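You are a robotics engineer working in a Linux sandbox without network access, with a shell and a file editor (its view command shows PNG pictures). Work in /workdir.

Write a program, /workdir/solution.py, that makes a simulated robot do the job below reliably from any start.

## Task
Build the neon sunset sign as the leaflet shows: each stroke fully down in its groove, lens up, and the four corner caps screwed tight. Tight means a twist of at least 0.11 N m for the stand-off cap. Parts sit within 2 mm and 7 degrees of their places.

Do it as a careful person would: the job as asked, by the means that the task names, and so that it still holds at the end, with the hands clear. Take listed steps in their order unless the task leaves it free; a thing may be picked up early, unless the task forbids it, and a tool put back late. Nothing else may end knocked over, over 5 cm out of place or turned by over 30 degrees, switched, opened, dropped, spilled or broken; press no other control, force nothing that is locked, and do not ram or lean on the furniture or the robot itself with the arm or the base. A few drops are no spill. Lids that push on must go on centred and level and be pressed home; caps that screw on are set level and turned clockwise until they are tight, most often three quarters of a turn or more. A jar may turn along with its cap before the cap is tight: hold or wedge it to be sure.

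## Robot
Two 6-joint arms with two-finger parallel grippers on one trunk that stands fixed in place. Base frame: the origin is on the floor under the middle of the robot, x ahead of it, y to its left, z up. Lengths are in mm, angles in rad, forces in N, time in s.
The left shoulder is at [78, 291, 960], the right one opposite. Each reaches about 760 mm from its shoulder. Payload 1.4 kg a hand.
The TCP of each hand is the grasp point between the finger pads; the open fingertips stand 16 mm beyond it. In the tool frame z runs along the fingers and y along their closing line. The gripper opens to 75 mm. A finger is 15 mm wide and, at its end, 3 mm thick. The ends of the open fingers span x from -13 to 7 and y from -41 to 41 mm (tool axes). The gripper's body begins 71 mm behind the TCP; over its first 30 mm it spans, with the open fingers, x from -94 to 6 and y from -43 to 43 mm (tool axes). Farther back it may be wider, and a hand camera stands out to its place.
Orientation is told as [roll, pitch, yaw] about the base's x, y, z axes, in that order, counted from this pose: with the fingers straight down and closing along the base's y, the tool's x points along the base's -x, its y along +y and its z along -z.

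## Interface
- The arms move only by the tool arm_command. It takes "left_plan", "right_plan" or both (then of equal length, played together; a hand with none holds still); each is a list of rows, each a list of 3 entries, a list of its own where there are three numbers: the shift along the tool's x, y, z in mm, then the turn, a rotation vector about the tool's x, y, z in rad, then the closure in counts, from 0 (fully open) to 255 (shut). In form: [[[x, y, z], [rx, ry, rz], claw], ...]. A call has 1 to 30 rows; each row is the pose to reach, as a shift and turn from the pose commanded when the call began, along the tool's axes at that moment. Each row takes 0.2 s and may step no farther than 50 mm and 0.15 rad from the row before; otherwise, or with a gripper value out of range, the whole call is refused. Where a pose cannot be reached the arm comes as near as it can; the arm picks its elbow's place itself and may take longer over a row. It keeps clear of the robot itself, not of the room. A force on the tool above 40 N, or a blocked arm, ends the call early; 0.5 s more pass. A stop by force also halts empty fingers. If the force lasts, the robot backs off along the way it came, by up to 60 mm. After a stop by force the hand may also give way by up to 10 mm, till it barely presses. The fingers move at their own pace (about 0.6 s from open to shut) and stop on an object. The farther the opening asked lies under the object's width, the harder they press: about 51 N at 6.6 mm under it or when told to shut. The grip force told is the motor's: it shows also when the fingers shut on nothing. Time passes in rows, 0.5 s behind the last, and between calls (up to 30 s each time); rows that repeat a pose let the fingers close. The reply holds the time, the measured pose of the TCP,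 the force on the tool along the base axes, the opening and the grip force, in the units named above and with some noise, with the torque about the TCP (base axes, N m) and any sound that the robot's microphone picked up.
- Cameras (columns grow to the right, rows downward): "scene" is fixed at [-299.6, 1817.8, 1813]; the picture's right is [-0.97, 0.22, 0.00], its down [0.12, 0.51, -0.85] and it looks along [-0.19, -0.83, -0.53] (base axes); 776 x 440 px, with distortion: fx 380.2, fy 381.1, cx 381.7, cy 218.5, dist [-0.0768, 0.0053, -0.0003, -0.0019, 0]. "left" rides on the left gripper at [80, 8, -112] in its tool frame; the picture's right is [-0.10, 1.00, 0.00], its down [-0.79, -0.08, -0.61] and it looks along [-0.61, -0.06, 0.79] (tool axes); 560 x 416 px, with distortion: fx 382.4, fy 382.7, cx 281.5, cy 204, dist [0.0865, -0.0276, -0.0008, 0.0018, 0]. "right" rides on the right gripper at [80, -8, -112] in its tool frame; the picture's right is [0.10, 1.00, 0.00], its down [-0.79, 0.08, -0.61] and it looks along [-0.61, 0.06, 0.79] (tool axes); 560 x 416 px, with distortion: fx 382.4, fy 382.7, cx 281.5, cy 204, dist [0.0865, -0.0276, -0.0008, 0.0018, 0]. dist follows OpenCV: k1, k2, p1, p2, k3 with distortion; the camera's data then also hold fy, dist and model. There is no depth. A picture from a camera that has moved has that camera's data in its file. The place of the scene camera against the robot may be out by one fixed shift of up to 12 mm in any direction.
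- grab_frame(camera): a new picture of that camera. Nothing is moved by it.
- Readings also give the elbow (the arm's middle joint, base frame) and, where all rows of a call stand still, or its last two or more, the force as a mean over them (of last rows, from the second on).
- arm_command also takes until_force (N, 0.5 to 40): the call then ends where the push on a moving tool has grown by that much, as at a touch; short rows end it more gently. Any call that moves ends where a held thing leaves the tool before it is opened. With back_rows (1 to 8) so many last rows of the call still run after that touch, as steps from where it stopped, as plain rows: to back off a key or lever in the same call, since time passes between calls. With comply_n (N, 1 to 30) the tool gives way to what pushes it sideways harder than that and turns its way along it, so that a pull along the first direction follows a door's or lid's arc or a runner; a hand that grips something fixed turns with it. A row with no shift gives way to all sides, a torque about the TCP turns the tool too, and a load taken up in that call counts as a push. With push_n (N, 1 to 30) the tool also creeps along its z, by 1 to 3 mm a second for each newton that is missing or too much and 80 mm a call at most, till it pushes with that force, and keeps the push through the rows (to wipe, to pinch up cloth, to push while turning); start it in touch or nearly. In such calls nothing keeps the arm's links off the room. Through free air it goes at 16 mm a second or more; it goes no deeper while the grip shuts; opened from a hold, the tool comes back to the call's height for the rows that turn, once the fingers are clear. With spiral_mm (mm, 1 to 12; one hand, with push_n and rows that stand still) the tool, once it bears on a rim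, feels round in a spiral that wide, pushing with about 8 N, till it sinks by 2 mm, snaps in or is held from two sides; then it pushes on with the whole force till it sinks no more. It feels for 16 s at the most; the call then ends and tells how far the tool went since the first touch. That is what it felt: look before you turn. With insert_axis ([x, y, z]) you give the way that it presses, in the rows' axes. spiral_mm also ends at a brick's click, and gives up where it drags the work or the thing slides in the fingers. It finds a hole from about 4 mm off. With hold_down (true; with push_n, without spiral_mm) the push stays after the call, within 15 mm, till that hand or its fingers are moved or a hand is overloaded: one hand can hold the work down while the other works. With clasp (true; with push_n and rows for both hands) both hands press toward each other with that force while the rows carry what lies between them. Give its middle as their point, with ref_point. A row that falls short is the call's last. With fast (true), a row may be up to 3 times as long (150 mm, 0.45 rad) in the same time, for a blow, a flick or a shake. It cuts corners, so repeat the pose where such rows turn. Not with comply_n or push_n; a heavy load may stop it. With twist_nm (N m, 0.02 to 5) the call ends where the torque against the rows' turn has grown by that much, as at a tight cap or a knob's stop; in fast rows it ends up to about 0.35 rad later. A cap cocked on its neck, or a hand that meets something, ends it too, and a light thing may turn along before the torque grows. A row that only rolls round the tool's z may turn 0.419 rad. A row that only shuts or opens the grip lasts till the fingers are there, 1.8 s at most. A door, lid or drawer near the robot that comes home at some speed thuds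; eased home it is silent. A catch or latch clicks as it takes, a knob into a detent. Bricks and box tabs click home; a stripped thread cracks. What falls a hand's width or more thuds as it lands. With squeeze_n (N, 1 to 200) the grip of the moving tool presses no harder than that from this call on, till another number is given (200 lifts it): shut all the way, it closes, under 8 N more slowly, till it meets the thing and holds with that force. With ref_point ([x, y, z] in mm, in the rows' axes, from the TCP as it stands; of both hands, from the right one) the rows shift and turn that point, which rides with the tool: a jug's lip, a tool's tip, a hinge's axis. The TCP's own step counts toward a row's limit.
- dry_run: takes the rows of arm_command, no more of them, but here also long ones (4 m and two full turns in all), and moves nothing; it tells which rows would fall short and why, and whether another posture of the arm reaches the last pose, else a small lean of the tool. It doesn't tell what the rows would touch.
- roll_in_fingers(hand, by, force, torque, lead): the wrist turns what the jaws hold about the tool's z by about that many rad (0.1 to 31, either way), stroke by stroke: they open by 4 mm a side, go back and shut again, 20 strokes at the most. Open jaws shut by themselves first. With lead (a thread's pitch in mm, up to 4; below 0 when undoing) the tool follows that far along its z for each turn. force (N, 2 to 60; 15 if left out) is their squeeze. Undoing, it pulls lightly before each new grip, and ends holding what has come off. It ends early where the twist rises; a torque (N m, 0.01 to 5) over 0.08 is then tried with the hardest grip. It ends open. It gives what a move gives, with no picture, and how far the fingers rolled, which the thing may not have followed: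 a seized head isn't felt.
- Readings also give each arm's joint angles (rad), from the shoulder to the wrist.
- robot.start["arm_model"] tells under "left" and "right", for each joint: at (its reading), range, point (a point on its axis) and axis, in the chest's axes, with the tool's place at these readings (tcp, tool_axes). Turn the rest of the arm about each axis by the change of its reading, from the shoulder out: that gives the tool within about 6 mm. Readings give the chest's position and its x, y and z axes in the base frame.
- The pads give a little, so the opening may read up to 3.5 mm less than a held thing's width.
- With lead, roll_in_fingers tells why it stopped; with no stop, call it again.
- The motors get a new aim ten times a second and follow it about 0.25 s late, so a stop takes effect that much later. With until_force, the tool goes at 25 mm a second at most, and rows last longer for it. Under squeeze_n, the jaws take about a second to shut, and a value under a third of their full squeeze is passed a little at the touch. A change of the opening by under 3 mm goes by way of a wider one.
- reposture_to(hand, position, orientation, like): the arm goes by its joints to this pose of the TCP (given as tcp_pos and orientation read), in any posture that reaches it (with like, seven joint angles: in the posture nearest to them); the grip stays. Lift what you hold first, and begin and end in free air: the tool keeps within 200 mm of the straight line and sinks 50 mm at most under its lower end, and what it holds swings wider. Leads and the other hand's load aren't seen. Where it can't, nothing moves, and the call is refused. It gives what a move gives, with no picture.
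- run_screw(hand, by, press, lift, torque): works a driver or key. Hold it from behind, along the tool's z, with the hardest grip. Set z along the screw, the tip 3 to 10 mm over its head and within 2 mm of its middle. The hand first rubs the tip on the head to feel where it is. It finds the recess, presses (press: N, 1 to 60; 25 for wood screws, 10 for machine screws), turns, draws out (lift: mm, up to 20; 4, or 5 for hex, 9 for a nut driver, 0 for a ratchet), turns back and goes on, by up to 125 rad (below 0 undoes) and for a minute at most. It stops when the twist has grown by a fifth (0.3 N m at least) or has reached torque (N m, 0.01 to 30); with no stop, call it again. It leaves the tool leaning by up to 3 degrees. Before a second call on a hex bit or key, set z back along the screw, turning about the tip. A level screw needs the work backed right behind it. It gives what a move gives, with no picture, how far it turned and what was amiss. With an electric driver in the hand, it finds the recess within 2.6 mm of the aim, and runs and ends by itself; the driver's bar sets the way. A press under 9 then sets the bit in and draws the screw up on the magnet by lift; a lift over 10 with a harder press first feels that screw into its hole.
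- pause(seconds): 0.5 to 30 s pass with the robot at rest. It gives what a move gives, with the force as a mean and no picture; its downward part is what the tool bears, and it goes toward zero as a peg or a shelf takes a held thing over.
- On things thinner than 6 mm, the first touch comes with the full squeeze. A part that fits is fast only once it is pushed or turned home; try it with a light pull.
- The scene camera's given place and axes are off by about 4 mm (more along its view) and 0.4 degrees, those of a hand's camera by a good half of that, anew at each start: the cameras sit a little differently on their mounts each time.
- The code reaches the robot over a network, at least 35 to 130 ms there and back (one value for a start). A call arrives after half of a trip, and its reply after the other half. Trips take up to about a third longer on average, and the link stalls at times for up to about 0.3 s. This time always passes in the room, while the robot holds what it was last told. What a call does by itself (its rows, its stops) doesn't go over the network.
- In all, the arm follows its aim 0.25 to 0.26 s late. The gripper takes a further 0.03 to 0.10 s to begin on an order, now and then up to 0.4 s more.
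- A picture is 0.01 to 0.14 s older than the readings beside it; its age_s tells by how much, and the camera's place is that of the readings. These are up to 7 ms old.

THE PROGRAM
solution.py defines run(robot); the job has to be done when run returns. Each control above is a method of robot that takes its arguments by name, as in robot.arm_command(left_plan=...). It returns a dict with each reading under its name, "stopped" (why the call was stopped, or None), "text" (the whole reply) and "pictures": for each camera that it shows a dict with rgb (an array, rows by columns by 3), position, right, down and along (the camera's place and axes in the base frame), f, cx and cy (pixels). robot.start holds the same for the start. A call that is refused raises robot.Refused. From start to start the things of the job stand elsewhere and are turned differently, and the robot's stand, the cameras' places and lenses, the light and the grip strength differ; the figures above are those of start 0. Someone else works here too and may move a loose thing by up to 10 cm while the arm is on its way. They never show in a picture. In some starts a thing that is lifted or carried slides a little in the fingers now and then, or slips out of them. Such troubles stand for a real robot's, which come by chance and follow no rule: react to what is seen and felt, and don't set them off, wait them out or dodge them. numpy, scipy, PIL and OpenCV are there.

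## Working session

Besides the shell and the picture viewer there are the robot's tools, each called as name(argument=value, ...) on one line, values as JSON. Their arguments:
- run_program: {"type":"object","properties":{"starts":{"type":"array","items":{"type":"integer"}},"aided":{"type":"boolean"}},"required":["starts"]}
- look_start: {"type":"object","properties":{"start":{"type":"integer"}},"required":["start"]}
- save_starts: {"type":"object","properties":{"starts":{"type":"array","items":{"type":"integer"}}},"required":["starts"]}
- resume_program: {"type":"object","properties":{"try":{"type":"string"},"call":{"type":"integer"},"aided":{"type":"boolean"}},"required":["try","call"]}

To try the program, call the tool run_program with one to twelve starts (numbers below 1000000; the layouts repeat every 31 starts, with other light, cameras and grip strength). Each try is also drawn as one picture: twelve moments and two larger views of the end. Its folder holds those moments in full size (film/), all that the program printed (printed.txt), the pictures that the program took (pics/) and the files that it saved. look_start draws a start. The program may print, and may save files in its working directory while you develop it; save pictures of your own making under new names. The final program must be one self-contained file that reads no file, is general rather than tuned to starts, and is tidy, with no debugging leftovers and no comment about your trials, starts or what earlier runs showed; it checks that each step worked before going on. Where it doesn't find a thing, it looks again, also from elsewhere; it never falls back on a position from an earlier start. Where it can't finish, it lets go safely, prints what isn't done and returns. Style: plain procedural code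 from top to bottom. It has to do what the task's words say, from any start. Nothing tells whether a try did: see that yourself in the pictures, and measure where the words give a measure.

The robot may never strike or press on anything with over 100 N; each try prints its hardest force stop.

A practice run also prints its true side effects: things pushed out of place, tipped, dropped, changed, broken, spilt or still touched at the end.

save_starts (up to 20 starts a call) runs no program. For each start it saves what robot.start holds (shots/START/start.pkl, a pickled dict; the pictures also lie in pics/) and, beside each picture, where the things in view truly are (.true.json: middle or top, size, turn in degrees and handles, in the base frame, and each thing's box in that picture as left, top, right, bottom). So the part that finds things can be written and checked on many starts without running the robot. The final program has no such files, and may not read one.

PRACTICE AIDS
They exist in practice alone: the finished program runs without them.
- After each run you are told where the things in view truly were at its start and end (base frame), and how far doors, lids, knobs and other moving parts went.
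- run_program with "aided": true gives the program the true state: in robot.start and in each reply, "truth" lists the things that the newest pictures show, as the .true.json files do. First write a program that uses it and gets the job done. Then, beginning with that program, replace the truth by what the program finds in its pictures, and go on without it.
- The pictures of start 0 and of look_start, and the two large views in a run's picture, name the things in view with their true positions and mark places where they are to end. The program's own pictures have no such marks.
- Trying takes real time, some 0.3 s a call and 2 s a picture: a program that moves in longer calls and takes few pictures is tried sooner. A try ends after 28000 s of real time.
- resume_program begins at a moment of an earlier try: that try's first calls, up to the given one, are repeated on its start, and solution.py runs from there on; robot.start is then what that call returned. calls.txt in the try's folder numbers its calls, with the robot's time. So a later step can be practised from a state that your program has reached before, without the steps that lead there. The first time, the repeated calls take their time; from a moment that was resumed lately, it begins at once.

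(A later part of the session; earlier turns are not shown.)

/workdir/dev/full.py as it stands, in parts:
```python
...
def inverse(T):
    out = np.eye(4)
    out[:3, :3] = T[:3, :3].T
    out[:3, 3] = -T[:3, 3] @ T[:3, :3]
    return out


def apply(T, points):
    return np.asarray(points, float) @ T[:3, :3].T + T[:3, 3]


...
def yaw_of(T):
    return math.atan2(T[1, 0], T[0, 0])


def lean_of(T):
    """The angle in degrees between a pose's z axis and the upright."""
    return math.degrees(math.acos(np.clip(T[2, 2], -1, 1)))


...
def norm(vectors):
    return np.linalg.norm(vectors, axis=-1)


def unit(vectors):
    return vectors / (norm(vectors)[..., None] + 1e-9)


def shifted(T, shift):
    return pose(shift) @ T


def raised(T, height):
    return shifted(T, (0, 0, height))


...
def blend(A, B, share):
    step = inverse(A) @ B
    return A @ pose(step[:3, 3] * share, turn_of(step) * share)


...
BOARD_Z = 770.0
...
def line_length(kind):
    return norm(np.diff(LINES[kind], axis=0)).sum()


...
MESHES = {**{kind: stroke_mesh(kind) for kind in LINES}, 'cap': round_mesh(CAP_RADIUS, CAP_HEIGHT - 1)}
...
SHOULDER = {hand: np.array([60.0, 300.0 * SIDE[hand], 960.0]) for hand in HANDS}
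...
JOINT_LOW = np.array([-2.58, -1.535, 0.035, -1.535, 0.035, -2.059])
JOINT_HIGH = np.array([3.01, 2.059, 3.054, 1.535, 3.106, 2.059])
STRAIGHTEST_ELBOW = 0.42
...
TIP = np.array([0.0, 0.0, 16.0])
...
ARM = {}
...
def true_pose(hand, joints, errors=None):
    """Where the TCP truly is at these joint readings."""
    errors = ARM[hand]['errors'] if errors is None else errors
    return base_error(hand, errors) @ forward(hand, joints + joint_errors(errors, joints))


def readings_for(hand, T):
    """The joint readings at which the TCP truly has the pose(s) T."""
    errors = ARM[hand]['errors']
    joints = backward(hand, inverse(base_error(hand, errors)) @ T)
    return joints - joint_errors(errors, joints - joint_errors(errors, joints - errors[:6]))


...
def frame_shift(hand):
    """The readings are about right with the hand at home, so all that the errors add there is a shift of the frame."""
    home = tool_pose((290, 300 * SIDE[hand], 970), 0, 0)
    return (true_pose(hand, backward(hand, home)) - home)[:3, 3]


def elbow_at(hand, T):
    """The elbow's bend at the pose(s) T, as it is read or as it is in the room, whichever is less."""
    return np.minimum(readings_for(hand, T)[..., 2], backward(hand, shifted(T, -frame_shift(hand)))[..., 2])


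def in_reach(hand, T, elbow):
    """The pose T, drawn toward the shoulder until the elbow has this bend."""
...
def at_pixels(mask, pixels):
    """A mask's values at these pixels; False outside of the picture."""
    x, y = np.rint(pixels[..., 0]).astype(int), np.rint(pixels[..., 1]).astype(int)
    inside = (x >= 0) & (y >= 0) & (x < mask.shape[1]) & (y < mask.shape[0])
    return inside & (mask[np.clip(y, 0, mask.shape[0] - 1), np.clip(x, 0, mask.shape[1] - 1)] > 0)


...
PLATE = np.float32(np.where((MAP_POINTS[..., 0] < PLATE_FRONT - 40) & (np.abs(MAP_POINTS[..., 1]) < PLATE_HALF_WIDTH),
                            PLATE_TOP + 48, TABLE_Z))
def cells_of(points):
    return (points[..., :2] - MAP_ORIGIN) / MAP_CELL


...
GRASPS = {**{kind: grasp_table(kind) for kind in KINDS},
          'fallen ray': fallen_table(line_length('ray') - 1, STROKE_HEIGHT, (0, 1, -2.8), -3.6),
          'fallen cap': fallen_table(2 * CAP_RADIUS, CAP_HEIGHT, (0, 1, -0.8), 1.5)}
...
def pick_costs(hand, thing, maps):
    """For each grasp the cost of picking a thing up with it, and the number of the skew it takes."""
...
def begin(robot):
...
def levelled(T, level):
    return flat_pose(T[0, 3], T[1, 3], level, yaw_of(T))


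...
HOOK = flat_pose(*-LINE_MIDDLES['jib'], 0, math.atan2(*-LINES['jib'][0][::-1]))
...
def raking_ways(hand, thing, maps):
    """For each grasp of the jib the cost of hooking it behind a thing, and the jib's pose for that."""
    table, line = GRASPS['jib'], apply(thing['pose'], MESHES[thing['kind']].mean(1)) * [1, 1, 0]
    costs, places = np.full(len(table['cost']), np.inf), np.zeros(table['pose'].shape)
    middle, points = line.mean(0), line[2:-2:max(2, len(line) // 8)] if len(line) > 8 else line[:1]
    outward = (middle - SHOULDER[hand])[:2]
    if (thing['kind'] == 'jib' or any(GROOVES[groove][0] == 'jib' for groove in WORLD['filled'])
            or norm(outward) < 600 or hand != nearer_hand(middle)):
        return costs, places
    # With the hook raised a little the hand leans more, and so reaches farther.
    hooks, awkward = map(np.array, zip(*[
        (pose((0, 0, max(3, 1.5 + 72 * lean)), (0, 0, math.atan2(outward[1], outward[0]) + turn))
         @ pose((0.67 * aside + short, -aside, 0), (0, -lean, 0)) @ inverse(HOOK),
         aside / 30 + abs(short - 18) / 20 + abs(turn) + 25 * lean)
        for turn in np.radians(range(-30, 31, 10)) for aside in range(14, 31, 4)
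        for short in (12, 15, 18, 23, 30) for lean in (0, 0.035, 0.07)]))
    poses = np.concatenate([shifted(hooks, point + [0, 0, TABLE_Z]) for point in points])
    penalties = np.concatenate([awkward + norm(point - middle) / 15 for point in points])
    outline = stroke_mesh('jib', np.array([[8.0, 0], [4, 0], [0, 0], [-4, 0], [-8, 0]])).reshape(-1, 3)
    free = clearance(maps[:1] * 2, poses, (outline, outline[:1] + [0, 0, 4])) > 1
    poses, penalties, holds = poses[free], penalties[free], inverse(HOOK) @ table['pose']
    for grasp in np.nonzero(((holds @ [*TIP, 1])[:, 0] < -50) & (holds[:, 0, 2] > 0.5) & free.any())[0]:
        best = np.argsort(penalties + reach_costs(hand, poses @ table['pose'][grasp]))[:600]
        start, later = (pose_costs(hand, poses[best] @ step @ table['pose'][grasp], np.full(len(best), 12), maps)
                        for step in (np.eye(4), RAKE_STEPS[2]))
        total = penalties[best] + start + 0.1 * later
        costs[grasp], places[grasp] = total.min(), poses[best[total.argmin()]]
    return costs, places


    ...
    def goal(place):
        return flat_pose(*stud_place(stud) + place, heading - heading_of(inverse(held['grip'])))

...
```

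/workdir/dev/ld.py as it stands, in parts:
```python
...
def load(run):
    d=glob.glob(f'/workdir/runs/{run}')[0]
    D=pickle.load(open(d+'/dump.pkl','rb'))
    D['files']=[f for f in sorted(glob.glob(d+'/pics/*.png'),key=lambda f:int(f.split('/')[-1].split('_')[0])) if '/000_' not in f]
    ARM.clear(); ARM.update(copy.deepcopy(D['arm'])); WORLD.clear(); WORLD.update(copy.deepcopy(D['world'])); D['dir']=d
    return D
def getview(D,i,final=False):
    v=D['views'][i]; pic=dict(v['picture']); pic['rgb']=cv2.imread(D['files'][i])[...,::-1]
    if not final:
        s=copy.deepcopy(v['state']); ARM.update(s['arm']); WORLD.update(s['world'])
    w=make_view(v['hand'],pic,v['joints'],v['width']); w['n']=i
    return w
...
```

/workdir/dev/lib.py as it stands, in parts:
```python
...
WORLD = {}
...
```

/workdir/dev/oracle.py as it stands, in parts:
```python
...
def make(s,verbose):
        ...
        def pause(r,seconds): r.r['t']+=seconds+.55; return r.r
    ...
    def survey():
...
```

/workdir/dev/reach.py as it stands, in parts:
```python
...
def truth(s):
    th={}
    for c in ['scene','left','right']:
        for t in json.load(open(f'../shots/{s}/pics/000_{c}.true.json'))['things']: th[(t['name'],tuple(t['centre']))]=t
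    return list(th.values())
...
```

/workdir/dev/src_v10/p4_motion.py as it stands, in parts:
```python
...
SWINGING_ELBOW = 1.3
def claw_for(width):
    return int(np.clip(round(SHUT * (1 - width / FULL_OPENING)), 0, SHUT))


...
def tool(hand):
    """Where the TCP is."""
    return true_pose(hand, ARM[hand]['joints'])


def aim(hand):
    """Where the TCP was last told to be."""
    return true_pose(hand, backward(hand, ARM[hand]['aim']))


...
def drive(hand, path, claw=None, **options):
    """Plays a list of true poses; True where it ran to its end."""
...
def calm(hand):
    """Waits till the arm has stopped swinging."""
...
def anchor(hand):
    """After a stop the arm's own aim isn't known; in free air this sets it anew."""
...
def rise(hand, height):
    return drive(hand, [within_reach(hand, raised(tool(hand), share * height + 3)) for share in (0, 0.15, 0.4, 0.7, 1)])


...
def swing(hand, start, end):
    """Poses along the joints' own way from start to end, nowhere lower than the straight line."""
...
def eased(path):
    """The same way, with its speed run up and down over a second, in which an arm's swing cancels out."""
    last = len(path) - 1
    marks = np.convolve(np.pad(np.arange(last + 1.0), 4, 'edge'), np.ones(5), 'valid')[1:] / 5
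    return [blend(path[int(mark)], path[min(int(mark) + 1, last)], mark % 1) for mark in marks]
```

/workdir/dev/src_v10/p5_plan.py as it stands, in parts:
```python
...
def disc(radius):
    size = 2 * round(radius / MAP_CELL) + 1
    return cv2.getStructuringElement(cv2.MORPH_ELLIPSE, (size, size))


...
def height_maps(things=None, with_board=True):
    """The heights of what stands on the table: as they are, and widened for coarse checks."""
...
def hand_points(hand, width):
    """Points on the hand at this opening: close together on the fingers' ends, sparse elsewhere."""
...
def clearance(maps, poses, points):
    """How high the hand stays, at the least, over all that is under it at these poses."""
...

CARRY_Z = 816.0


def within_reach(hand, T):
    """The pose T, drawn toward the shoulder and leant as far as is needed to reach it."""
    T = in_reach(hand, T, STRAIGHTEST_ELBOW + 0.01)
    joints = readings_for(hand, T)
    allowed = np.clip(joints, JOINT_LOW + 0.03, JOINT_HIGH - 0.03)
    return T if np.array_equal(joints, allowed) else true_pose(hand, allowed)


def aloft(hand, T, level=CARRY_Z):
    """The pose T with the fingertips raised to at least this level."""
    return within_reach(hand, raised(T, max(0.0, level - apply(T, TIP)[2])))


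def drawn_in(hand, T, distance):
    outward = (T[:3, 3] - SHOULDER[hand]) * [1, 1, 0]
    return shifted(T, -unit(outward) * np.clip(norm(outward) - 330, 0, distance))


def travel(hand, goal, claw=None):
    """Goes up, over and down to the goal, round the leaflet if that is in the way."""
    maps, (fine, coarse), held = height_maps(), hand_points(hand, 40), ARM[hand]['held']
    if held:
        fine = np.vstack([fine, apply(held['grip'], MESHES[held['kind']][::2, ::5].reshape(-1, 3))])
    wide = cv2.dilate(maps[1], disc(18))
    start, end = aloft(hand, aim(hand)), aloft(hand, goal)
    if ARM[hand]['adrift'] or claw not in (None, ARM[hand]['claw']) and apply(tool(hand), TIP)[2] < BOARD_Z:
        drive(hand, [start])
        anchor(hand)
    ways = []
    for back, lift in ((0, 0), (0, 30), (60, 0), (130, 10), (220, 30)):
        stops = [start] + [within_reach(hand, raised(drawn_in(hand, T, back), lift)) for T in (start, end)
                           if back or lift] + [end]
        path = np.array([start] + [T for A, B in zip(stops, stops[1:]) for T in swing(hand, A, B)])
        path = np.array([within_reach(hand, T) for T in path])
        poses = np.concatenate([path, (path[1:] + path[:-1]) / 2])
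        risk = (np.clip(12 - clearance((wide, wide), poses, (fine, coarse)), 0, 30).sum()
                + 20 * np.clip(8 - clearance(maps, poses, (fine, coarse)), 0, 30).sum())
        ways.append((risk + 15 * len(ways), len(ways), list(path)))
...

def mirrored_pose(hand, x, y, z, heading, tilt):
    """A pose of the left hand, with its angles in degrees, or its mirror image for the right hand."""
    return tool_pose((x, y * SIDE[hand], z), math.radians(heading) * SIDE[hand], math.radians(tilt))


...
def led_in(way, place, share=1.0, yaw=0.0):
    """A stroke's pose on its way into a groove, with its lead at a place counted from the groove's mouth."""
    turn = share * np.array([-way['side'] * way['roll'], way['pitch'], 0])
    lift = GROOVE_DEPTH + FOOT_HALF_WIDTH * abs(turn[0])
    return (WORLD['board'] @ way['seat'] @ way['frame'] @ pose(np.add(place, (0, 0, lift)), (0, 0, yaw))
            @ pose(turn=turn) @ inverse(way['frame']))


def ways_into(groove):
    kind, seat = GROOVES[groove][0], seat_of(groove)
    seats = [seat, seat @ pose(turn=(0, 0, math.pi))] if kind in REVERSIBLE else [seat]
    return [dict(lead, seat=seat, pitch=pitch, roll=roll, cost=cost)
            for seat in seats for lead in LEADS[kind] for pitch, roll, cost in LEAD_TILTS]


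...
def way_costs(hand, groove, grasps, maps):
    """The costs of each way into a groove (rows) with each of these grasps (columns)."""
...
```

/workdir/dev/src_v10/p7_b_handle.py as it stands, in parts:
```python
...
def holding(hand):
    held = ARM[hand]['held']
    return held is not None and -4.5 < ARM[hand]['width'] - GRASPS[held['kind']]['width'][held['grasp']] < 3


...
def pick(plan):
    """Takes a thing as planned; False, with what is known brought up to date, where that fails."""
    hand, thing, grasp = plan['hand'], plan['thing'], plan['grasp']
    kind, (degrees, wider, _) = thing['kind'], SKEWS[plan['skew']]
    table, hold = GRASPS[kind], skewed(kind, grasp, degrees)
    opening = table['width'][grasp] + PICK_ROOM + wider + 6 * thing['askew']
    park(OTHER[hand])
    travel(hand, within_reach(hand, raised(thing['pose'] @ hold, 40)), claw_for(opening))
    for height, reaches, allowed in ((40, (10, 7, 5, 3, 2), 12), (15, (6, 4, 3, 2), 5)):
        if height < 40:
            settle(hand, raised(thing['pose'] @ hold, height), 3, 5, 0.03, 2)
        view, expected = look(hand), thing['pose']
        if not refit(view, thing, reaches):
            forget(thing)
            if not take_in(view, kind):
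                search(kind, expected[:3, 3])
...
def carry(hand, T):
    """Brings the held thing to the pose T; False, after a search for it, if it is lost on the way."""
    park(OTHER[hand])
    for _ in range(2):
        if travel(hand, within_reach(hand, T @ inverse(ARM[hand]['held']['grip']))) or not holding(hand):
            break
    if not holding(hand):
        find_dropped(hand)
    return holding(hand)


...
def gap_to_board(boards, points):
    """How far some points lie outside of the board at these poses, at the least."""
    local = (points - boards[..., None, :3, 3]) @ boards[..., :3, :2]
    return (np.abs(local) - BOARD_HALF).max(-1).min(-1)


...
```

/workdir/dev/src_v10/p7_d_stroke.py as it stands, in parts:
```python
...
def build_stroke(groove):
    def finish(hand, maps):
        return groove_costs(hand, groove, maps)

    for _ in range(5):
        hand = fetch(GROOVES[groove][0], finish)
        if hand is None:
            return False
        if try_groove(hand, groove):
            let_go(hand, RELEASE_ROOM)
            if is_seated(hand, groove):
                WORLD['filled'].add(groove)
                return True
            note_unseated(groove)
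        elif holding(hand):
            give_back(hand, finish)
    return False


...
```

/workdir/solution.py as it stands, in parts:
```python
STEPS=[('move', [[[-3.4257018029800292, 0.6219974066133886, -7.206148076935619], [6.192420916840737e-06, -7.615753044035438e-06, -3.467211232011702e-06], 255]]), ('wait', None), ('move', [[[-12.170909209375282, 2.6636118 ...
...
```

```bash
cd /workdir/dev; python3 - <<'E'
import re
p='src/p5_plan.py'; s=open(p).read()
old=s[s.index('CARRY_Z = 816.0'):s.index('def mirrored_pose')]
new='''CARRY_Z = 816.0
# An arm whose elbow is bent less than this is stretched, and sways by centimetres as it moves; from there on it is steady.
STRETCHED_ELBOW, STEADY_ELBOW = 0.85, 1.05


def within_reach(hand, T, elbow=STRAIGHTEST_ELBOW):
    """The pose T, drawn toward the shoulder and leant as far as is needed to reach it with this bend of the elbow."""
    T = in_reach(hand, T, max(elbow, STRAIGHTEST_ELBOW + 0.01))
    joints = readings_for(hand, T)
    allowed = np.clip(joints, JOINT_LOW + 0.03, JOINT_HIGH - 0.03)
    return T if np.array_equal(joints, allowed) else true_pose(hand, allowed)


def above(hand, T, height):
    """The pose T raised, and drawn in where that would stretch the arm more."""
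    return within_reach(hand, raised(T, height), min(elbow_at(hand, T) - 0.01, STRETCHED_ELBOW))


def way_up(hand, T):
    """Poses from T up to the carrying level, and from there inward till the arm is steady."""
    height = CARRY_Z + 45 * max(0.0, STEADY_ELBOW - elbow_at(hand, T)) - apply(T, TIP)[2]
    path = [T] + [above(hand, T, share * height) for share in (0.2, 0.55, 1) if height > 0]
    steady = within_reach(hand, path[-1], STEADY_ELBOW)
    count = math.ceil(norm((steady - path[-1])[:3, 3]) / 14)
    return path + [blend(path[-1], steady, (i + 1) / count) for i in range(count)]


def drawn_in(hand, T, distance):
    outward = (T[:3, 3] - SHOULDER[hand]) * [1, 1, 0]
    return shifted(T, -unit(outward) * np.clip(norm(outward) - 330, 0, distance))


def way_over(hand, start, end):
    """Poses from start to end at the carrying level, round the leaflet if that is in the way."""
    maps, (fine, coarse), held = height_maps(), hand_points(hand, 40), ARM[hand]['held']
    if held:
        fine = np.vstack([fine, apply(held['grip'], MESHES[held['kind']][::2, ::5].reshape(-1, 3))])
    wide, ways = cv2.dilate(maps[1], disc(18)), []
    for back, lift in ((0, 0), (0, 30), (60, 0), (130, 10), (220, 30)):
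        stops = [start] + [within_reach(hand, raised(drawn_in(hand, T, back), lift), STEADY_ELBOW) for T in (start, end)
                           if back or lift] + [end]
        path = np.array([start] + [T for A, B in zip(stops, stops[1:]) for T in swing(hand, A, B)])
        path = np.array([within_reach(hand, T) for T in path])
        poses = np.concatenate([path, (path[1:] + path[:-1]) / 2])
        risk = (np.clip(12 - clearance((wide, wide), poses, (fine, coarse)), 0, 30).sum()
                + 20 * np.clip(8 - clearance(maps, poses, (fine, coarse)), 0, 30).sum())
        ways.append((risk + 15 * len(ways), len(ways), list(path)))
        if min(ways)[0] < 15 * len(ways):
            break
    return min(ways)[2]


def travel(hand, goal, claw=None):
    """Goes up, over and down to the goal."""
    arm, up, down = ARM[hand], way_up(hand, aim(hand)), way_up(hand, goal)[::-1]
    low, stretched = apply(up[0], TIP)[2] < BOARD_Z, elbow_at(hand, up[0]) < STRETCHED_ELBOW + 0.1
    if arm['adrift'] or low and claw not in (None, arm['claw']) or stretched and apply(up[0], TIP)[2] < CARRY_Z + 50:
        if not drive(hand, eased(up) if stretched else up) and arm['held'] and not holding(hand):
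            return False
        anchor(hand)
        calm(hand)
        up = up[-1:]
    path = up[:-1] + way_over(hand, up[-1], down[0]) + down[1:]
    if elbow_at(hand, np.array(path)).min() < SWINGING_ELBOW:
        path = eased(path)
    return drive(hand, path[:-1] + [blend(path[-2], goal, 0.65), goal], claw)


'''
s=s.replace(old,new); open(p,'w').write(s)
p='src/p4_motion.py'; s=open(p).read()
s=s.replace("[within_reach(hand, raised(tool(hand), share * height + 3)) for share","[above(hand, tool(hand), share * height + 3) for share")
open(p,'w').write(s)
p='src/p7_b_handle.py'; s=open(p).read()
s=s.replace("travel(hand, within_reach(hand, raised(thing['pose'] @ hold, 40)), claw_for(opening))","travel(hand, above(hand, thing['pose'] @ hold, 40), claw_for(opening))")
open(p,'w').write(s)
E
./mk.sh; cat oracle.py | head -80
```

```text
# whole-job dry run: kinematic robot, oracle vision; catches slips in the code and dead ends in the planning
import sys,time,os,types,math,pickle,numpy as np
src=open('/workdir/dev/lib.py').read()+open('/workdir/dev/src/p8_main.py').read()
def make(s,verbose):
    M=types.ModuleType('m'); exec(compile(src,'/workdir/dev/full.py','exec'),M.__dict__); g=M.__dict__
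    import ld
    W,A=M.WORLD,M.ARM; out=[]
    def log(*a):
        line=' '.join(str(np.round(x,1).tolist() if isinstance(x,(np.ndarray,float,np.floating)) else x) for x in a)
        if verbose and not line.startswith(' '): print('[%.0f]'%W.get('time',0),line,flush=True)
        out.append(line)
    g['log']=log; g['trace']=lambda *a:W.setdefault('calls',0); g['keep_view']=lambda *a:None; g['dump']=lambda:None
    class Fake:
        class Refused(Exception): pass
        def __init__(r):
            r.start=pickle.load(open(f'/workdir/shots/{s}/start.pkl','rb')); r.r=dict(r.start); r.T={}; r.shut={h:0 for h in M.HANDS}
            for h in M.HANDS:
                T=M.pose(r.r[h+'_tcp_pos']); T[:3,:3]=M.Rotation.from_euler('xyz',r.r[h+'_orientation']).as_matrix()@M.FINGERS_DOWN; r.T[h]=T
        def arm_command(r,**k):
            for h in M.HANDS:
                if h+'_plan' in k:
                    p=k[h+'_plan']; prev=np.eye(4); f=3 if k.get('fast') else 1
                    for row in p:
                        T=M.pose(row[0],row[1]); d=M.inverse(prev)@T; assert M.norm(d[:3,3])<=50*f and M.norm(M.turn_of(d))<=.15*f; prev=T
                    r.T[h]=r.T[h]@T; r.r[h+'_tcp_pos']=r.T[h][:3,3].tolist(); r.r[h+'_orientation']=M.Rotation.from_matrix(r.T[h][:3,:3]@M.FINGERS_DOWN).as_euler('xyz').tolist()
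                    r.r[h+'_width']=max(75*(1-p[-1][2]/255),r.shut[h])
            r.r['t']+=.2*len(p)+.6; r.r['text']=''; r.r['stopped']=None; return r.r
        def pause(r,seconds): r.r['t']+=seconds+.55; return r.r
        def grab_frame(r,camera): r.r['t']+=.3; return {'pictures':{camera:r.start['pictures'][camera]}}
    R=Fake()
    def survey():
        L=pickle.load(open('/workdir/dev/layouts.pkl','rb'))[s]
        W.update(board=M.levelled(L['board'],770),fixtures=np.maximum(M.PLATE,np.where(M.MAP_POINTS[...,0]<200,740,L['fixtures'])).astype(np.float32),table=L['table'],unseen=L['unseen'])
        n={}
        for k,T in L['things']:
            n[k]=n.get(k,0)+1
            if n[k]<=M.KIT[k]: W['things'].append(M.new_thing(k,T))
        for h in M.HANDS: A[h]['errors']=L['errors'][h]; A[h]['sights']=[0]*9
        log('N',len(W['things'])); return True
    g['survey']=survey; g['refit']=lambda *a,**k:True; g['see_board']=lambda *a,**k:True; g['locate_board']=lambda *a,**k:True
    g['see_grip']=lambda view,*a:True; g['see_stud']=lambda *a:None
    g['seat_offset']=lambda *a:0.5; g['overlap']=lambda *a:(1,1); g['cap_height']=lambda *a:0.0
    def wrapf(name,before=None,after=None):
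        f=g[name]
        def w(*a,**k):
            if before: before(*a,**k)
            x=f(*a,**k); return after(x,*a,**k) if after else x
        g[name]=w
    def shut(h,w): R.shut[h]=w
    wrapf('pick',lambda p:shut(p['hand'],M.GRASPS[p['thing']['kind']]['width'][p['grasp']]-1))
    wrapf('let_go',None,lambda x,h,room:shut(h,0))
    wrapf('pull_board',lambda goal:[shut(h,5) for h in M.HANDS],lambda x,goal:([shut(h,0) for h in M.HANDS],x and W.update(board=goal),x)[2])
    wrapf('press_in',None,lambda x,*a:True); wrapf('press_on',None,lambda x,*a:True)
    wrapf('tighten',lambda stud,way:shut(way['hand'],22),lambda x,stud,way:(shut(way['hand'],0),(True,25.))[1])
    g['see_cap']=lambda *a:True
    def search(kind,near):
        log('SEARCH',kind,near)
        if W.get('raked') is not None and W['raked']['kind']==kind: W['things'].append(W.pop('raked')); return True
        return False
    g['search']=search
    wrapf('rake',lambda t:W.update(raked=t))
    return M,R,out
if __name__=='__main__':
    open('/workdir/dev/full.py','w').write(src)
    for s in [int(a) for a in sys.argv[1:] if a!='-v']:
        t0=time.time(); M,R,out=make(s,'-v' in sys.argv); M.print=lambda *a:out.append('END '+str(a)); M.run(R)
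        c=lambda k:sum(l.startswith(k) for l in out)
        print(s,out[0],'picks',c('closed'),'down',c('DOWN'),'away',c('AWAY'),'pull',c('PULL'),'rake',c('RAKE'),[l for l in out if l.startswith('FAILED')],'tilts',[int(l.split("'tilt', ")[1].split(',')[0]) for l in out if l.startswith('PLAN') and 'tilt' in l and l.endswith("'')")],[l[8:] for l in out if l.startswith('ARRANGE')],'sim %.0f cpu %.0f'%(R.r['t'],time.time()-t0),flush=True)
```

```bash
cd /workdir/dev; python3 - <<'E'
p='src/p5_plan.py'; s=open(p).read()
old=s[s.index('def travel('):s.index('def mirrored_pose')]
new='''def travel(hand, goal, claw=None):
    """Goes up, over and down to the goal."""
    arm, up, down = ARM[hand], way_up(hand, aim(hand)), way_up(hand, goal)[::-1]
    level = apply(up[0], TIP)[2]
    swaying = level < CARRY_Z + 50 and elbow_at(hand, up[0]) < STRETCHED_ELBOW + 0.1
    if swaying or arm['adrift'] or level < BOARD_Z and claw not in (None, arm['claw']):
        if not drive(hand, eased(up) if swaying else up[-3:]) and arm['held']:
            return False
        anchor(hand)
        arm['swinging'] &= swaying
        calm(hand)
        up = up[-1:]
    path = up[:-1] + way_over(hand, up[-1], down[0]) + down[1:]
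    path = eased(path) if elbow_at(hand, np.array(path)).min() < SWINGING_ELBOW else path[1:]
    return drive(hand, path[:-1] + [goal] * 2, claw)


'''
s=s.replace(old,new); open(p,'w').write(s)
p='src/p7_b_handle.py'; s=open(p).read()
s=s.replace("        if travel(hand, within_reach(hand, T @ inverse(ARM[hand]['held']['grip']))) or not holding(hand):","        if not holding(hand) or travel(hand, within_reach(hand, T @ inverse(ARM[hand]['held']['grip']))):")
open(p,'w').write(s)
p='src/p7_d_stroke.py'; s=open(p).read()
s=s.replace("        elif holding(hand):\n            give_back","        elif ARM[hand]['held']:\n            give_back")
open(p,'w').write(s)
p='src/p7_e_cap.py'; s=open(p).read()
s=s.replace("            if holding(hand):\n                give_back","            if ARM[hand]['held']:\n                give_back")
open(p,'w').write(s)
E
sed -i 's/drive(hand, eased(up) if swaying else up\[-3:\])/drive(hand, eased(up) if swaying else up)/' src/p5_plan.py
./mk.sh; cat > mkx.py <<'E'
from ld import *
D=load('030_start57'); W=dict(WORLD); v=getview(D,181); hand='left'
for k in ('table','unseen','fixtures'): WORLD[k]=W[k]
class R:
    class Refused(Exception): pass
    def arm_command(s,**k):
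        steps.append(('move',k['left_plan'])); return {'stopped':None,'text':'','t':0}
lib.take_readings=lambda r:None; lib.trace=lambda *a:None
WORLD['robot']=R(); steps=[]
groove=11
ways, costs = ways_into(groove), way_costs(hand, groove, [ARM[hand]['held']['grasp']], height_maps())[:, 0]
way=ways[np.argmin(costs)]; WORLD['board']=levelled(WORLD['board'],BOARD_Z)
goal=within_reach(hand, led_in(way,(-3,0,12)) @ inverse(ARM[hand]['held']['grip']))
P0=above(hand,aim(hand),6)
up=way_up(hand,P0); down=way_up(hand,goal)[::-1]
far=above(hand,P0,34); fdown=way_up(hand,far)[::-1]
over=way_over(hand,up[-1],down[0]); mid=over[6]
def sample(name,path):
    P=apply(path[-1]@ARM[hand]['held']['grip'],MESHES['long wave'].reshape(-1,3))
    drive(hand,path); steps.append(('sample','%s %d elbow %.2f low %.0f gap %.0f'%(name,len(path),readings_for(hand,path[-1])[2],P[:,2].min(),gap_to_board(WORLD['board'],P)))); print(steps[-1][1])
def slow(B,n=7): drive(hand,eased([blend(aim(hand),B,s) for s in np.linspace(0,1,n)])); steps.append(('wait',None))
E=eased(up)
for N in (4,6,8,len(E)):
    if N>4: slow(far)
    slow(P0,3); sample('up',E[:N])
E=eased(over)
for N in (3,6,9):
    slow(up[-1]); sample('over',E[:N])
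E=eased(way_over(hand,mid,fdown[0])+fdown[1:])+[far]
for N in (len(E)-6,len(E)-4,len(E)-2,len(E)):
    slow(fdown[0]); slow(mid); sample('down',E[:N])
open('/workdir/solution.py','w').write('STEPS=%r\n'%steps+'''
def wave(r):
    ts=[t for t in r.get('truth') or [] if 'long' in t['name'] and t['centre'][1]>110]
    return ts[0]['centre'] if ts else [0,0,0]
def run(robot):
    for kind,x in STEPS:
        if kind=='move': r=robot.arm_command(left_plan=x)
        elif kind=='wait': robot.pause(seconds=2)
        else:
            got=[wave(r)]+[wave(robot.pause(seconds=0.5)) for i in range(2)]
            rest=wave(robot.pause(seconds=2.5))
            print(x,'dz',[round(g[2]-rest[2]) for g in got],'rest',rest,r['stopped'] or '')
''')
E
python3 mkx.py
```

```text
up 4 elbow 0.66 low 790 gap 320
up 6 elbow 0.81 low 825 gap 316
up 8 elbow 1.00 low 825 gap 312
up 10 elbow 1.07 low 825 gap 311
over 3 elbow 1.09 low 822 gap 278
over 6 elbow 1.13 low 817 gap 203
over 9 elbow 1.18 low 813 gap 127
down 11 elbow 0.65 low 824 gap 318
down 13 elbow 0.65 low 792 gap 320
down 15 elbow 0.65 low 782 gap 320
down 17 elbow 0.65 low 780 gap 320
```

resume_program(try="030_start57", call=764, aided=true)

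```text
start 57: the program ran to its end; ended at 1454 s after 80 calls; force stops 0; side effects: sunset swell is still touched; picture: runs/034_start57/film.png
truly, at the start (base frame, mm): grooved backboard middle [529.0, 55.0, 760.0], turned -89.0 degrees; neon sun middle [773.0, 262.0, 748.0], turned -26.0 degrees; neon ray middle [591.0, 272.0, 748.0], turned 6.0 degrees; neon ray middle [323.0, -293.0, 748.0], turned 40.0 degrees; neon ray middle [685.0, 130.0, 748.0], turned 127.0 degrees; neon hull middle [666.0, -193.0, 748.0], turned -97.0 degrees; neon mainsail middle [680.0, 455.0, 748.0], turned 11.0 degrees; neon jib middle [591.0, -262.0, 748.0], turned 70.0 degrees; long neon wave middle [408.0, 425.0, 748.0], turned -100.0 degrees; long neon wave middle [351.0, -216.0, 748.0], turned 93.0 degrees; long neon wave middle [584.0, 479.0, 748.0], turned 81.0 degrees; short neon wave middle [563.0, -202.0, 748.0], turned 167.0 degrees; short neon wave middle [318.0, 355.0, 748.0], turned 105.0 degrees; neon gull middle [437.0, -215.0, 748.0], turned -7.0 degrees; neon gull middle [361.0, -59.0, 748.0], turned -81.0 degrees; stand-off cap middle [480.0, 370.0, 747.0], turned -76.0 degrees
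truly, at the end (base frame, mm): grooved backboard middle [434.0, -62.0, 760.0], turned -88.0 degrees; neon sun middle [431.0, 4.0, 774.0], turned -88.0 degrees; neon hull middle [413.0, -155.0, 774.0], turned -88.0 degrees; neon mainsail middle [482.0, -181.0, 774.0], turned -88.0 degrees; long neon wave middle [584.0, 476.0, 793.0], turned 83.0 degrees; short neon wave middle [486.0, -351.0, 748.0], turned -137.0 degrees; short neon wave middle [318.0, 355.0, 748.0], turned 105.0 degrees; neon gull middle [341.0, -381.0, 748.0], turned -38.0 degrees; neon gull middle [474.0, 438.0, 748.0], turned -36.0 degrees; stand-off cap middle [480.0, 370.0, 747.0], turned -76.0 degrees; stand-off cap middle [409.0, -283.0, 747.0], turned -102.0 degrees; stand-off cap middle [374.0, 529.0, 747.0], turned -89.0 degrees; folded teal t-shirt middle [514.0, 689.0, 750.0], turned -91.0 degrees; folded teal t-shirt middle [522.0, 697.0, 771.0], turned -89.0 degrees
up 4 elbow 0.66 low 790 gap 320 dz [-1, -1, 0] rest [577.0, 478.0, 791.0] 
up 6 elbow 0.81 low 825 gap 316 dz [-15, 0, 0] rest [565.0, 475.0, 832.0] 
up 8 elbow 1.00 low 825 gap 312 dz [-27, -2, 0] rest [551.0, 472.0, 833.0] 
up 10 elbow 1.07 low 825 gap 311 dz [-22, -1, -1] rest [542.0, 470.0, 825.0] 
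over 3 elbow 1.09 low 822 gap 278 dz [0, 0, 0] rest [555.0, 438.0, 828.0] 
over 6 elbow 1.13 low 817 gap 203 dz [0, 0, 0] rest [573.0, 358.0, 824.0] 
over 9 elbow 1.18 low 813 gap 127 dz [0, 0, 0] rest [580.0, 269.0, 820.0] 
down 11 elbow 0.65 low 824 gap 318 dz [31, 6, 0] rest [570.0, 472.0, 821.0] 
down 13 elbow 0.65 low 792 gap 320 dz [36, 2, 1] rest [580.0, 475.0, 799.0] 
down 15 elbow 0.65 low 782 gap 320 dz [25, 1, 1] rest [585.0, 476.0, 795.0] 
down 17 elbow 0.65 low 780 gap 320 dz [10, 0, 0] rest [584.0, 476.0, 793.0]
```

```bash
cd /workdir/dev; cat > t.py <<'E'
import oracle,numpy as np,math
M,R,out=oracle.make(19,False)
M.begin(R); M.survey(); W=M.WORLD
print([M.frame_shift(h).round() for h in M.HANDS], W['board'][:2,3], math.degrees(M.yaw_of(W['board'])))
for t in W['things']:
    c=lambda maps:[round(float(M.pick_costs(h,t,maps)[0].min()),1) for h in M.HANDS]
    r=lambda maps:[round(float(M.raking_ways(h,t,maps)[0].min()),1) for h in M.HANDS]
    print(t['kind'],t['pose'][:2,3].round(),round(math.degrees(M.yaw_of(t['pose']))),'R',round(min(M.norm((t['pose'][:3,3]-M.SHOULDER[h])[:2]) for h in M.HANDS)),'all',c(M.height_maps()),'alone',c(M.height_maps([t])),'noboard',c(M.height_maps([t],with_board=False)), 'rake',r(M.height_maps([t])),r(M.height_maps([t],with_board=False))) if t['kind']=='ray' else 0
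E
python3 t.py; grep -E "GROOVE|PLAN|ARRANGE|RAKE|PULL" ../runs/028_start50/log.txt | head -30 | cut -c1-150
```

```text
[array([-8.,  6.,  1.]), array([-8.,  2.,  0.])] [528.15094772 -56.31852002] -179.0018865131871
ray [332. 467.] 57 R 319 all [0.3, inf] alone [0.3, inf] noboard [0.3, inf] rake [inf, inf] [inf, inf]
ray [425. 371.] 177 R 372 all [0.2, inf] alone [0.2, inf] noboard [0.2, inf] rake [inf, inf] [inf, inf]
ray [ 786. -209.] 138 R 732 all [inf, inf] alone [inf, inf] noboard [inf, inf] rake [inf, inf] [inf, inf]
ray [ 407. -413.] -1 R 365 all [inf, 0.2] alone [inf, 0.2] noboard [inf, 0.2] rake [inf, inf] [inf, inf]
ray [ 321. -413.] 49 R 284 all [inf, 0.4] alone [inf, 0.4] noboard [inf, 0.4] rake [inf, inf] [inf, inf]
[135 c86 v33] PLAN cap ('right', 2.2, [610.0, -232.0, 740.0], 'tilt', 50, 'skew', 0, '')
[162 c100 v37] PLAN cap ('right', 2.2, [531.0, -296.0, 740.0], 'tilt', 50, 'skew', 0, '')
[177 c113 v41] PLAN cap ('right', 1.8, [532.0, -295.0, 740.0], 'tilt', 46, 'skew', 0, '')
[193 c126 v45] PLAN cap ('right', 2.2, [531.0, -297.0, 740.0], 'tilt', 50, 'skew', 0, '')
[208 c139 v49] PLAN cap ('right', 2.2, [531.0, -296.0, 740.0], 'tilt', 50, 'skew', 0, '')
[228 c155 v54] ARRANGE [528.22, -55.27] -178.92 [498.22, -205.27] 133.08
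[359 c243 v78] PULL 2 right [-41.78, -62.28, 0.0] tilt 41
[387 c260 v80] PULL 2 right [-43.15, -61.34, 0.0] tilt 29
[409 c274 v82] PULL 2 right [-44.55, -60.34, 0.0] tilt 22
[433 c288 v84] PULL 1 right [52.53, -10.38, 0.0] tilt 15
[452 c300 v86] PULL 2 right [-21.73, -5.24, 0.0] tilt 15
[474 c313 v88] PLAN cap ('right', 4.8, [434.0, 112.0, 740.0], 'tilt', 41, 'skew', 0, '')
[672 c412 v102] PLAN cap ('right', 4.8, [411.0, 63.0, 740.0], 'tilt', 41, 'skew', 0, '')
[1008 c638 v131] PLAN cap ('right', 1.4, [460.0, -440.0, 740.0], 'tilt', 8, 'skew', 0, '')
```

```bash
cd /workdir/dev; ls -d ../runs/*start19 ../runs/*start50; for r in ../runs/*start19; do grep -E "GROOVE [1-6] |PLAN (ray|jib)|ARRANGE|RAKE|FAILED" $r/log.txt | head -22 | cut -c1-150; done; cat >> t.py <<'E'
import cv2
t=[t for t in W['things'] if t['pose'][0,3]>780][0]
print('no fixtures',[round(float(M.pick_costs(h,t,(M.PLATE,M.PLATE))[0].min()),1) for h in M.HANDS],[round(float(M.raking_ways(h,t,(M.PLATE,M.PLATE))[0].min()),1) for h in M.HANDS])
H=M.height_maps()[0]; im=cv2.applyColorMap(np.uint8(np.clip((H-740)*3+30*W['table'],0,255)),cv2.COLORMAP_JET)
im=np.ascontiguousarray(im.transpose(1,0,2)[::-1,::-1]); cv2.imwrite('/tmp/a.png',im)
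E
python3 t.py | tail -1
```

```text
../runs/009_start19
../runs/010_start19
../runs/019_start19
../runs/020_start19
../runs/025_start50
../runs/028_start50
[110 c66 v30] ARRANGE [528.85, -56.79] -179.22 [513.85, -146.79] 132.78
[312 c193 v60] PLAN ray ('left', 1.2, [425.0, 371.0, 740.0], 'tilt', 8, 'skew', 0, '')
[402 c248 v77] PLAN ray ('left', 1.2, [389.0, 66.0, 740.0], 'tilt', 8, 'skew', 0, '')
[458 c284 v89] PLAN ray ('left', 1.2, [391.0, 67.0, 740.0], 'tilt', 8, 'skew', 0, '')
[518 c326 v102] PLAN ray ('left', 1.2, [389.0, 67.0, 740.0], 'tilt', 8, 'skew', 0, '')
[618 c392 v121] PLAN ray ('left', 1.2, [387.0, 65.0, 740.0], 'tilt', 8, 'skew', 0, '')
[105 c66 v30] ARRANGE [528.67, -56.25] -179.02 [513.67, -146.25] 132.98
[355 c217 v67] GROOVE 1 ray
[355 c217 v67] PLAN ray ('right', 2.9, [321.0, -413.0, 740.0], 'tilt', 32, 'skew', 0, '')
[388 c236 v72] GROOVE 2 ray
[388 c236 v72] PLAN ray ('right', 1.0, [407.0, -413.0, 740.0], 'tilt', 0, 'skew', 0, '')
[421 c255 v77] GROOVE 3 ray
[421 c255 v77] PLAN ray ('left', 1.3, [425.0, 371.0, 740.0], 'tilt', 0, 'skew', 0, [340.0, 16.0])
[442 c269 v81] PLAN ray ('right', 0.9, [338.0, 16.0, 740.0], 'tilt', 8, 'skew', 0, '')
[482 c292 v86] GROOVE 4 ray
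[482 c292 v86] PLAN ray ('left', 1.3, [332.0, 467.0, 740.0], 'tilt', 0, 'skew', 0, [340.0, 16.0])
[490 c297 v88] PLAN ray None
[496 c300 v89] ARRANGE [504.71, -149.18] 134.89 [429.71, -89.18] 94.89
[636 c387 v113] PLAN ray None
[636 c387 v113] FAILED 4
[636 c387 v113] GROOVE 5 ray
[636 c387 v113] PLAN ray None
[638 c389 v114] ARRANGE [425.77, -89.26] 91.88 [425.77, -89.26] 91.88
[638 c389 v114] FAILED 5
[638 c389 v114] GROOVE 6 hull
[781 c476 v135] PLAN jib ('right', 1.7, [315.0, -392.0, 740.0], 'tilt', 0, 'skew', 0, '')
[1127 c666 v186] ARRANGE [424.63, -88.57] 92.0 [424.63, -88.57] 92.0
no fixtures [inf, inf] [inf, 1.8]grep: ../runs/009_start19/log.txt: No such file or directory
grep: ../runs/010_start19/log.txt: No such file or directory
```

View /tmp/a.png

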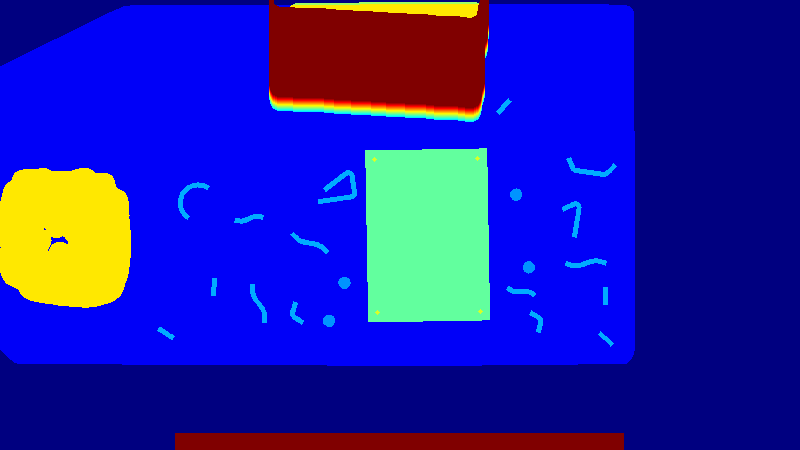

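```bash
cd /workdir/dev; grep -E "GROOVE [1-6] |PLAN (ray|jib)|ARRANGE|RAKE|FAILED|SEARCH" ../runs/025_start50/log.txt | head -30 | cut -c1-150; cat > t.py <<'E'
import oracle,numpy as np,math
M,R,out=oracle.make(19,False)
M.begin(R); M.survey(); W=M.WORLD; g=M.__dict__; globals().update({k:v for k,v in g.items() if not k.startswith('__')})
t=[t for t in W['things'] if t['pose'][0,3]>780][0]
import cv2
fx=W['fixtures'].copy()
for er in (0,2,4,6,8,12):
    W['fixtures']=np.maximum(PLATE,cv2.erode(fx,disc(er))) if er else fx
    c,p=raking_ways('right',t,height_maps([t],with_board=False))
    print(er,c.min().round(1),p[c.argmin()][:3,3].round(),round(math.degrees(yaw_of(p[c.argmin()]@HOOK))))
W['fixtures']=fx
for dx,dy in ((-8,0),(0,-8),(0,-14),(-14,0)):
    u=dict(t,pose=shifted(t['pose'],(dx,dy,0)))
    print(dx,dy,raking_ways('right',u,height_maps([u],with_board=False))[0].min().round(1), pick_costs('right',u,height_maps([u]))[0].min())
print([t for t in __import__('ld').truth(19) if 'leaf' in t['name'] or 'ray' in t['name'] and t['centre'][0]>700])
for x in (760,780,800,820): print(x,[y for y in range(-250,-100,2) if at_pixels(fx>745,cells_of(np.array([x,y,0.])))][:1])
E
python3 t.py
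```

```text
[117 c76 v34] ARRANGE [528.65, -56.57] -179.1 [513.65, -146.57] 132.9
[365 c231 v74] GROOVE 1 ray
[365 c231 v74] PLAN ray ('right', 3.1, [321.0, -413.0, 740.0], 'tilt', 32, 'skew', 0, '')
[398 c251 v79] GROOVE 2 ray
[398 c251 v79] PLAN ray ('right', 1.0, [405.0, -413.0, 740.0], 'tilt', 0, 'skew', 0, '')
[430 c270 v84] GROOVE 3 ray
[430 c270 v84] PLAN ray ('left', 1.3, [423.0, 372.0, 740.0], 'tilt', 0, 'skew', 0, [340.0, 16.0])
[452 c284 v88] PLAN ray ('right', 0.9, [339.0, 16.0, 740.0], 'tilt', 8, 'skew', 0, '')
[494 c309 v93] GROOVE 4 ray
[494 c309 v93] PLAN ray ('left', 1.4, [331.0, 469.0, 740.0], 'tilt', 0, 'skew', 0, [340.0, 16.0])
[517 c324 v97] PLAN ray ('right', 0.9, [339.0, 17.0, 740.0], 'tilt', 8, 'skew', 0, '')
[555 c344 v102] GROOVE 5 ray
[555 c344 v102] PLAN ray None
[560 c346 v103] ARRANGE [508.21, -146.38] 135.54 [433.21, -71.38] 95.54
[705 c441 v127] PLAN ray None
[705 c441 v127] PLAN jib ('right', 3.6, [340.0, -392.0, 740.0], 'tilt', 50, 'skew', 0, '')
[712 c445 v129] PLAN jib ('right', 3.6, [348.0, -383.0, 741.0], 'tilt', 50, 'skew', 0, '')
[715 c449 v131] PLAN jib ('right', 3.6, [348.0, -385.0, 741.0], 'tilt', 50, 'skew', 0, '')
[721 c456 v134] RAKE ray [785.14, -209.5] [786.45, -233.97, 742.69] 2.01
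[742 c470 v138] SEARCH ray [727.32, -218.42, 739.76]
[744 c472 v139] PLAN ray ('right', 4.9, [718.0, -227.0, 740.0], 'tilt', 50, 'skew', 0, [388.0, -320.0])
[764 c487 v143] PLAN ray ('right', 0.9, [386.0, -318.0, 740.0], 'tilt', 0, 'skew', 0, '')
[799 c506 v148] GROOVE 6 hull
[896 c566 v162] PLAN jib ('right', 1.4, [480.0, -318.0, 740.0], 'tilt', 8, 'skew', 0, '')
[1247 c771 v216] ARRANGE [431.8, -69.54] 93.09 [431.8, -69.54] 93.09
0 inf [0. 0. 0.] 0
2 inf [0. 0. 0.] 0
4 inf [0. 0. 0.] 0
6 inf [0. 0. 0.] 0
8 inf [0. 0. 0.] 0
12 inf [0. 0. 0.] 0
-8 0 3.1 inf
0 -8 inf inf
0 -14 inf inf
-14 0 2.3 inf
[]
760 [-156]
780 [-164]
800 [-168]
820 [-170]
```

```bash
cd /workdir/dev; cat > t.py <<'E'
import oracle,numpy as np,math,time
src0=oracle.src
variants={'base':[], 
 'lean':[("for lean in (0, 0.035, 0.07)","for lean in (0, 0.035, 0.07, 0.1)")],
 'margin':[("[[8.0, 0], [4, 0], [0, 0], [-4, 0], [-8, 0]]","[[6.0, 0], [3, 0], [0, 0], [-3, 0], [-6, 0]]")],
 'turn':[("range(-30, 31, 10)) for aside in range(14, 31, 4)","range(-30, 51, 10)) for aside in range(10, 31, 4)")],
 'ends':[("line[2:-2:max(2, len(line) // 8)]","line[1:-1:max(2, len(line) // 8)]")],
 'best':[("[:600]","[:3000]")],
}
for name,reps in variants.items():
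    s=src0
    for a,b in reps: assert a in s,a; s=s.replace(a,b)
    oracle.src=s
    M,R,out=oracle.make(19,False); M.begin(R); M.survey(); W=M.WORLD
    t=[t for t in W['things'] if t['pose'][0,3]>780][0]; res=[]; t0=time.time()
    for dx in (-8,-4,0,4,8,12):
        u=dict(t,pose=M.shifted(t['pose'],(dx,0,0)))
        c,p=M.raking_ways('right',u,M.height_maps([u],with_board=False)); res.append((float(c.min().round(1)),round(M.lean_of(p[c.argmin()])),round(math.degrees(M.yaw_of(p[c.argmin()]@M.HOOK)))) if np.isfinite(c.min()) else None)
    print(name,res,round(time.time()-t0,1))
T=M.GRASPS['jib']; print(sorted(set(((M.inverse(M.HOOK)@T['pose'])@[*M.TIP,1])[:,0].round(1)))[:3], M.line_length('jib'), M.apply(M.inverse(M.HOOK),M.MESHES['jib'][0,5]))
E
python3 t.py
```

```text
base [(3.1, 2, 7), (3.7, 2, -3), None, None, None, None] 0.8
lean [(3.1, 2, 7), (3.7, 2, -3), None, None, None, None] 1.0
margin [(2.6, 0, 7), (3.0, 2, 7), (3.7, 2, 7), None, None, None] 0.8
turn [(3.1, 2, 7), (3.7, 2, -3), None, None, None, None] 0.9
ends [(3.1, 2, 7), (4.0, 2, -3), None, None, None, None] 0.9
best [(3.1, 2, 7), (3.7, 2, -3), None, None, None, None] 0.8
[np.float64(-64.7), np.float64(-58.7), np.float64(-52.7)] 99.78533591282499 [-72.082522  -0.        15.      ]
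```

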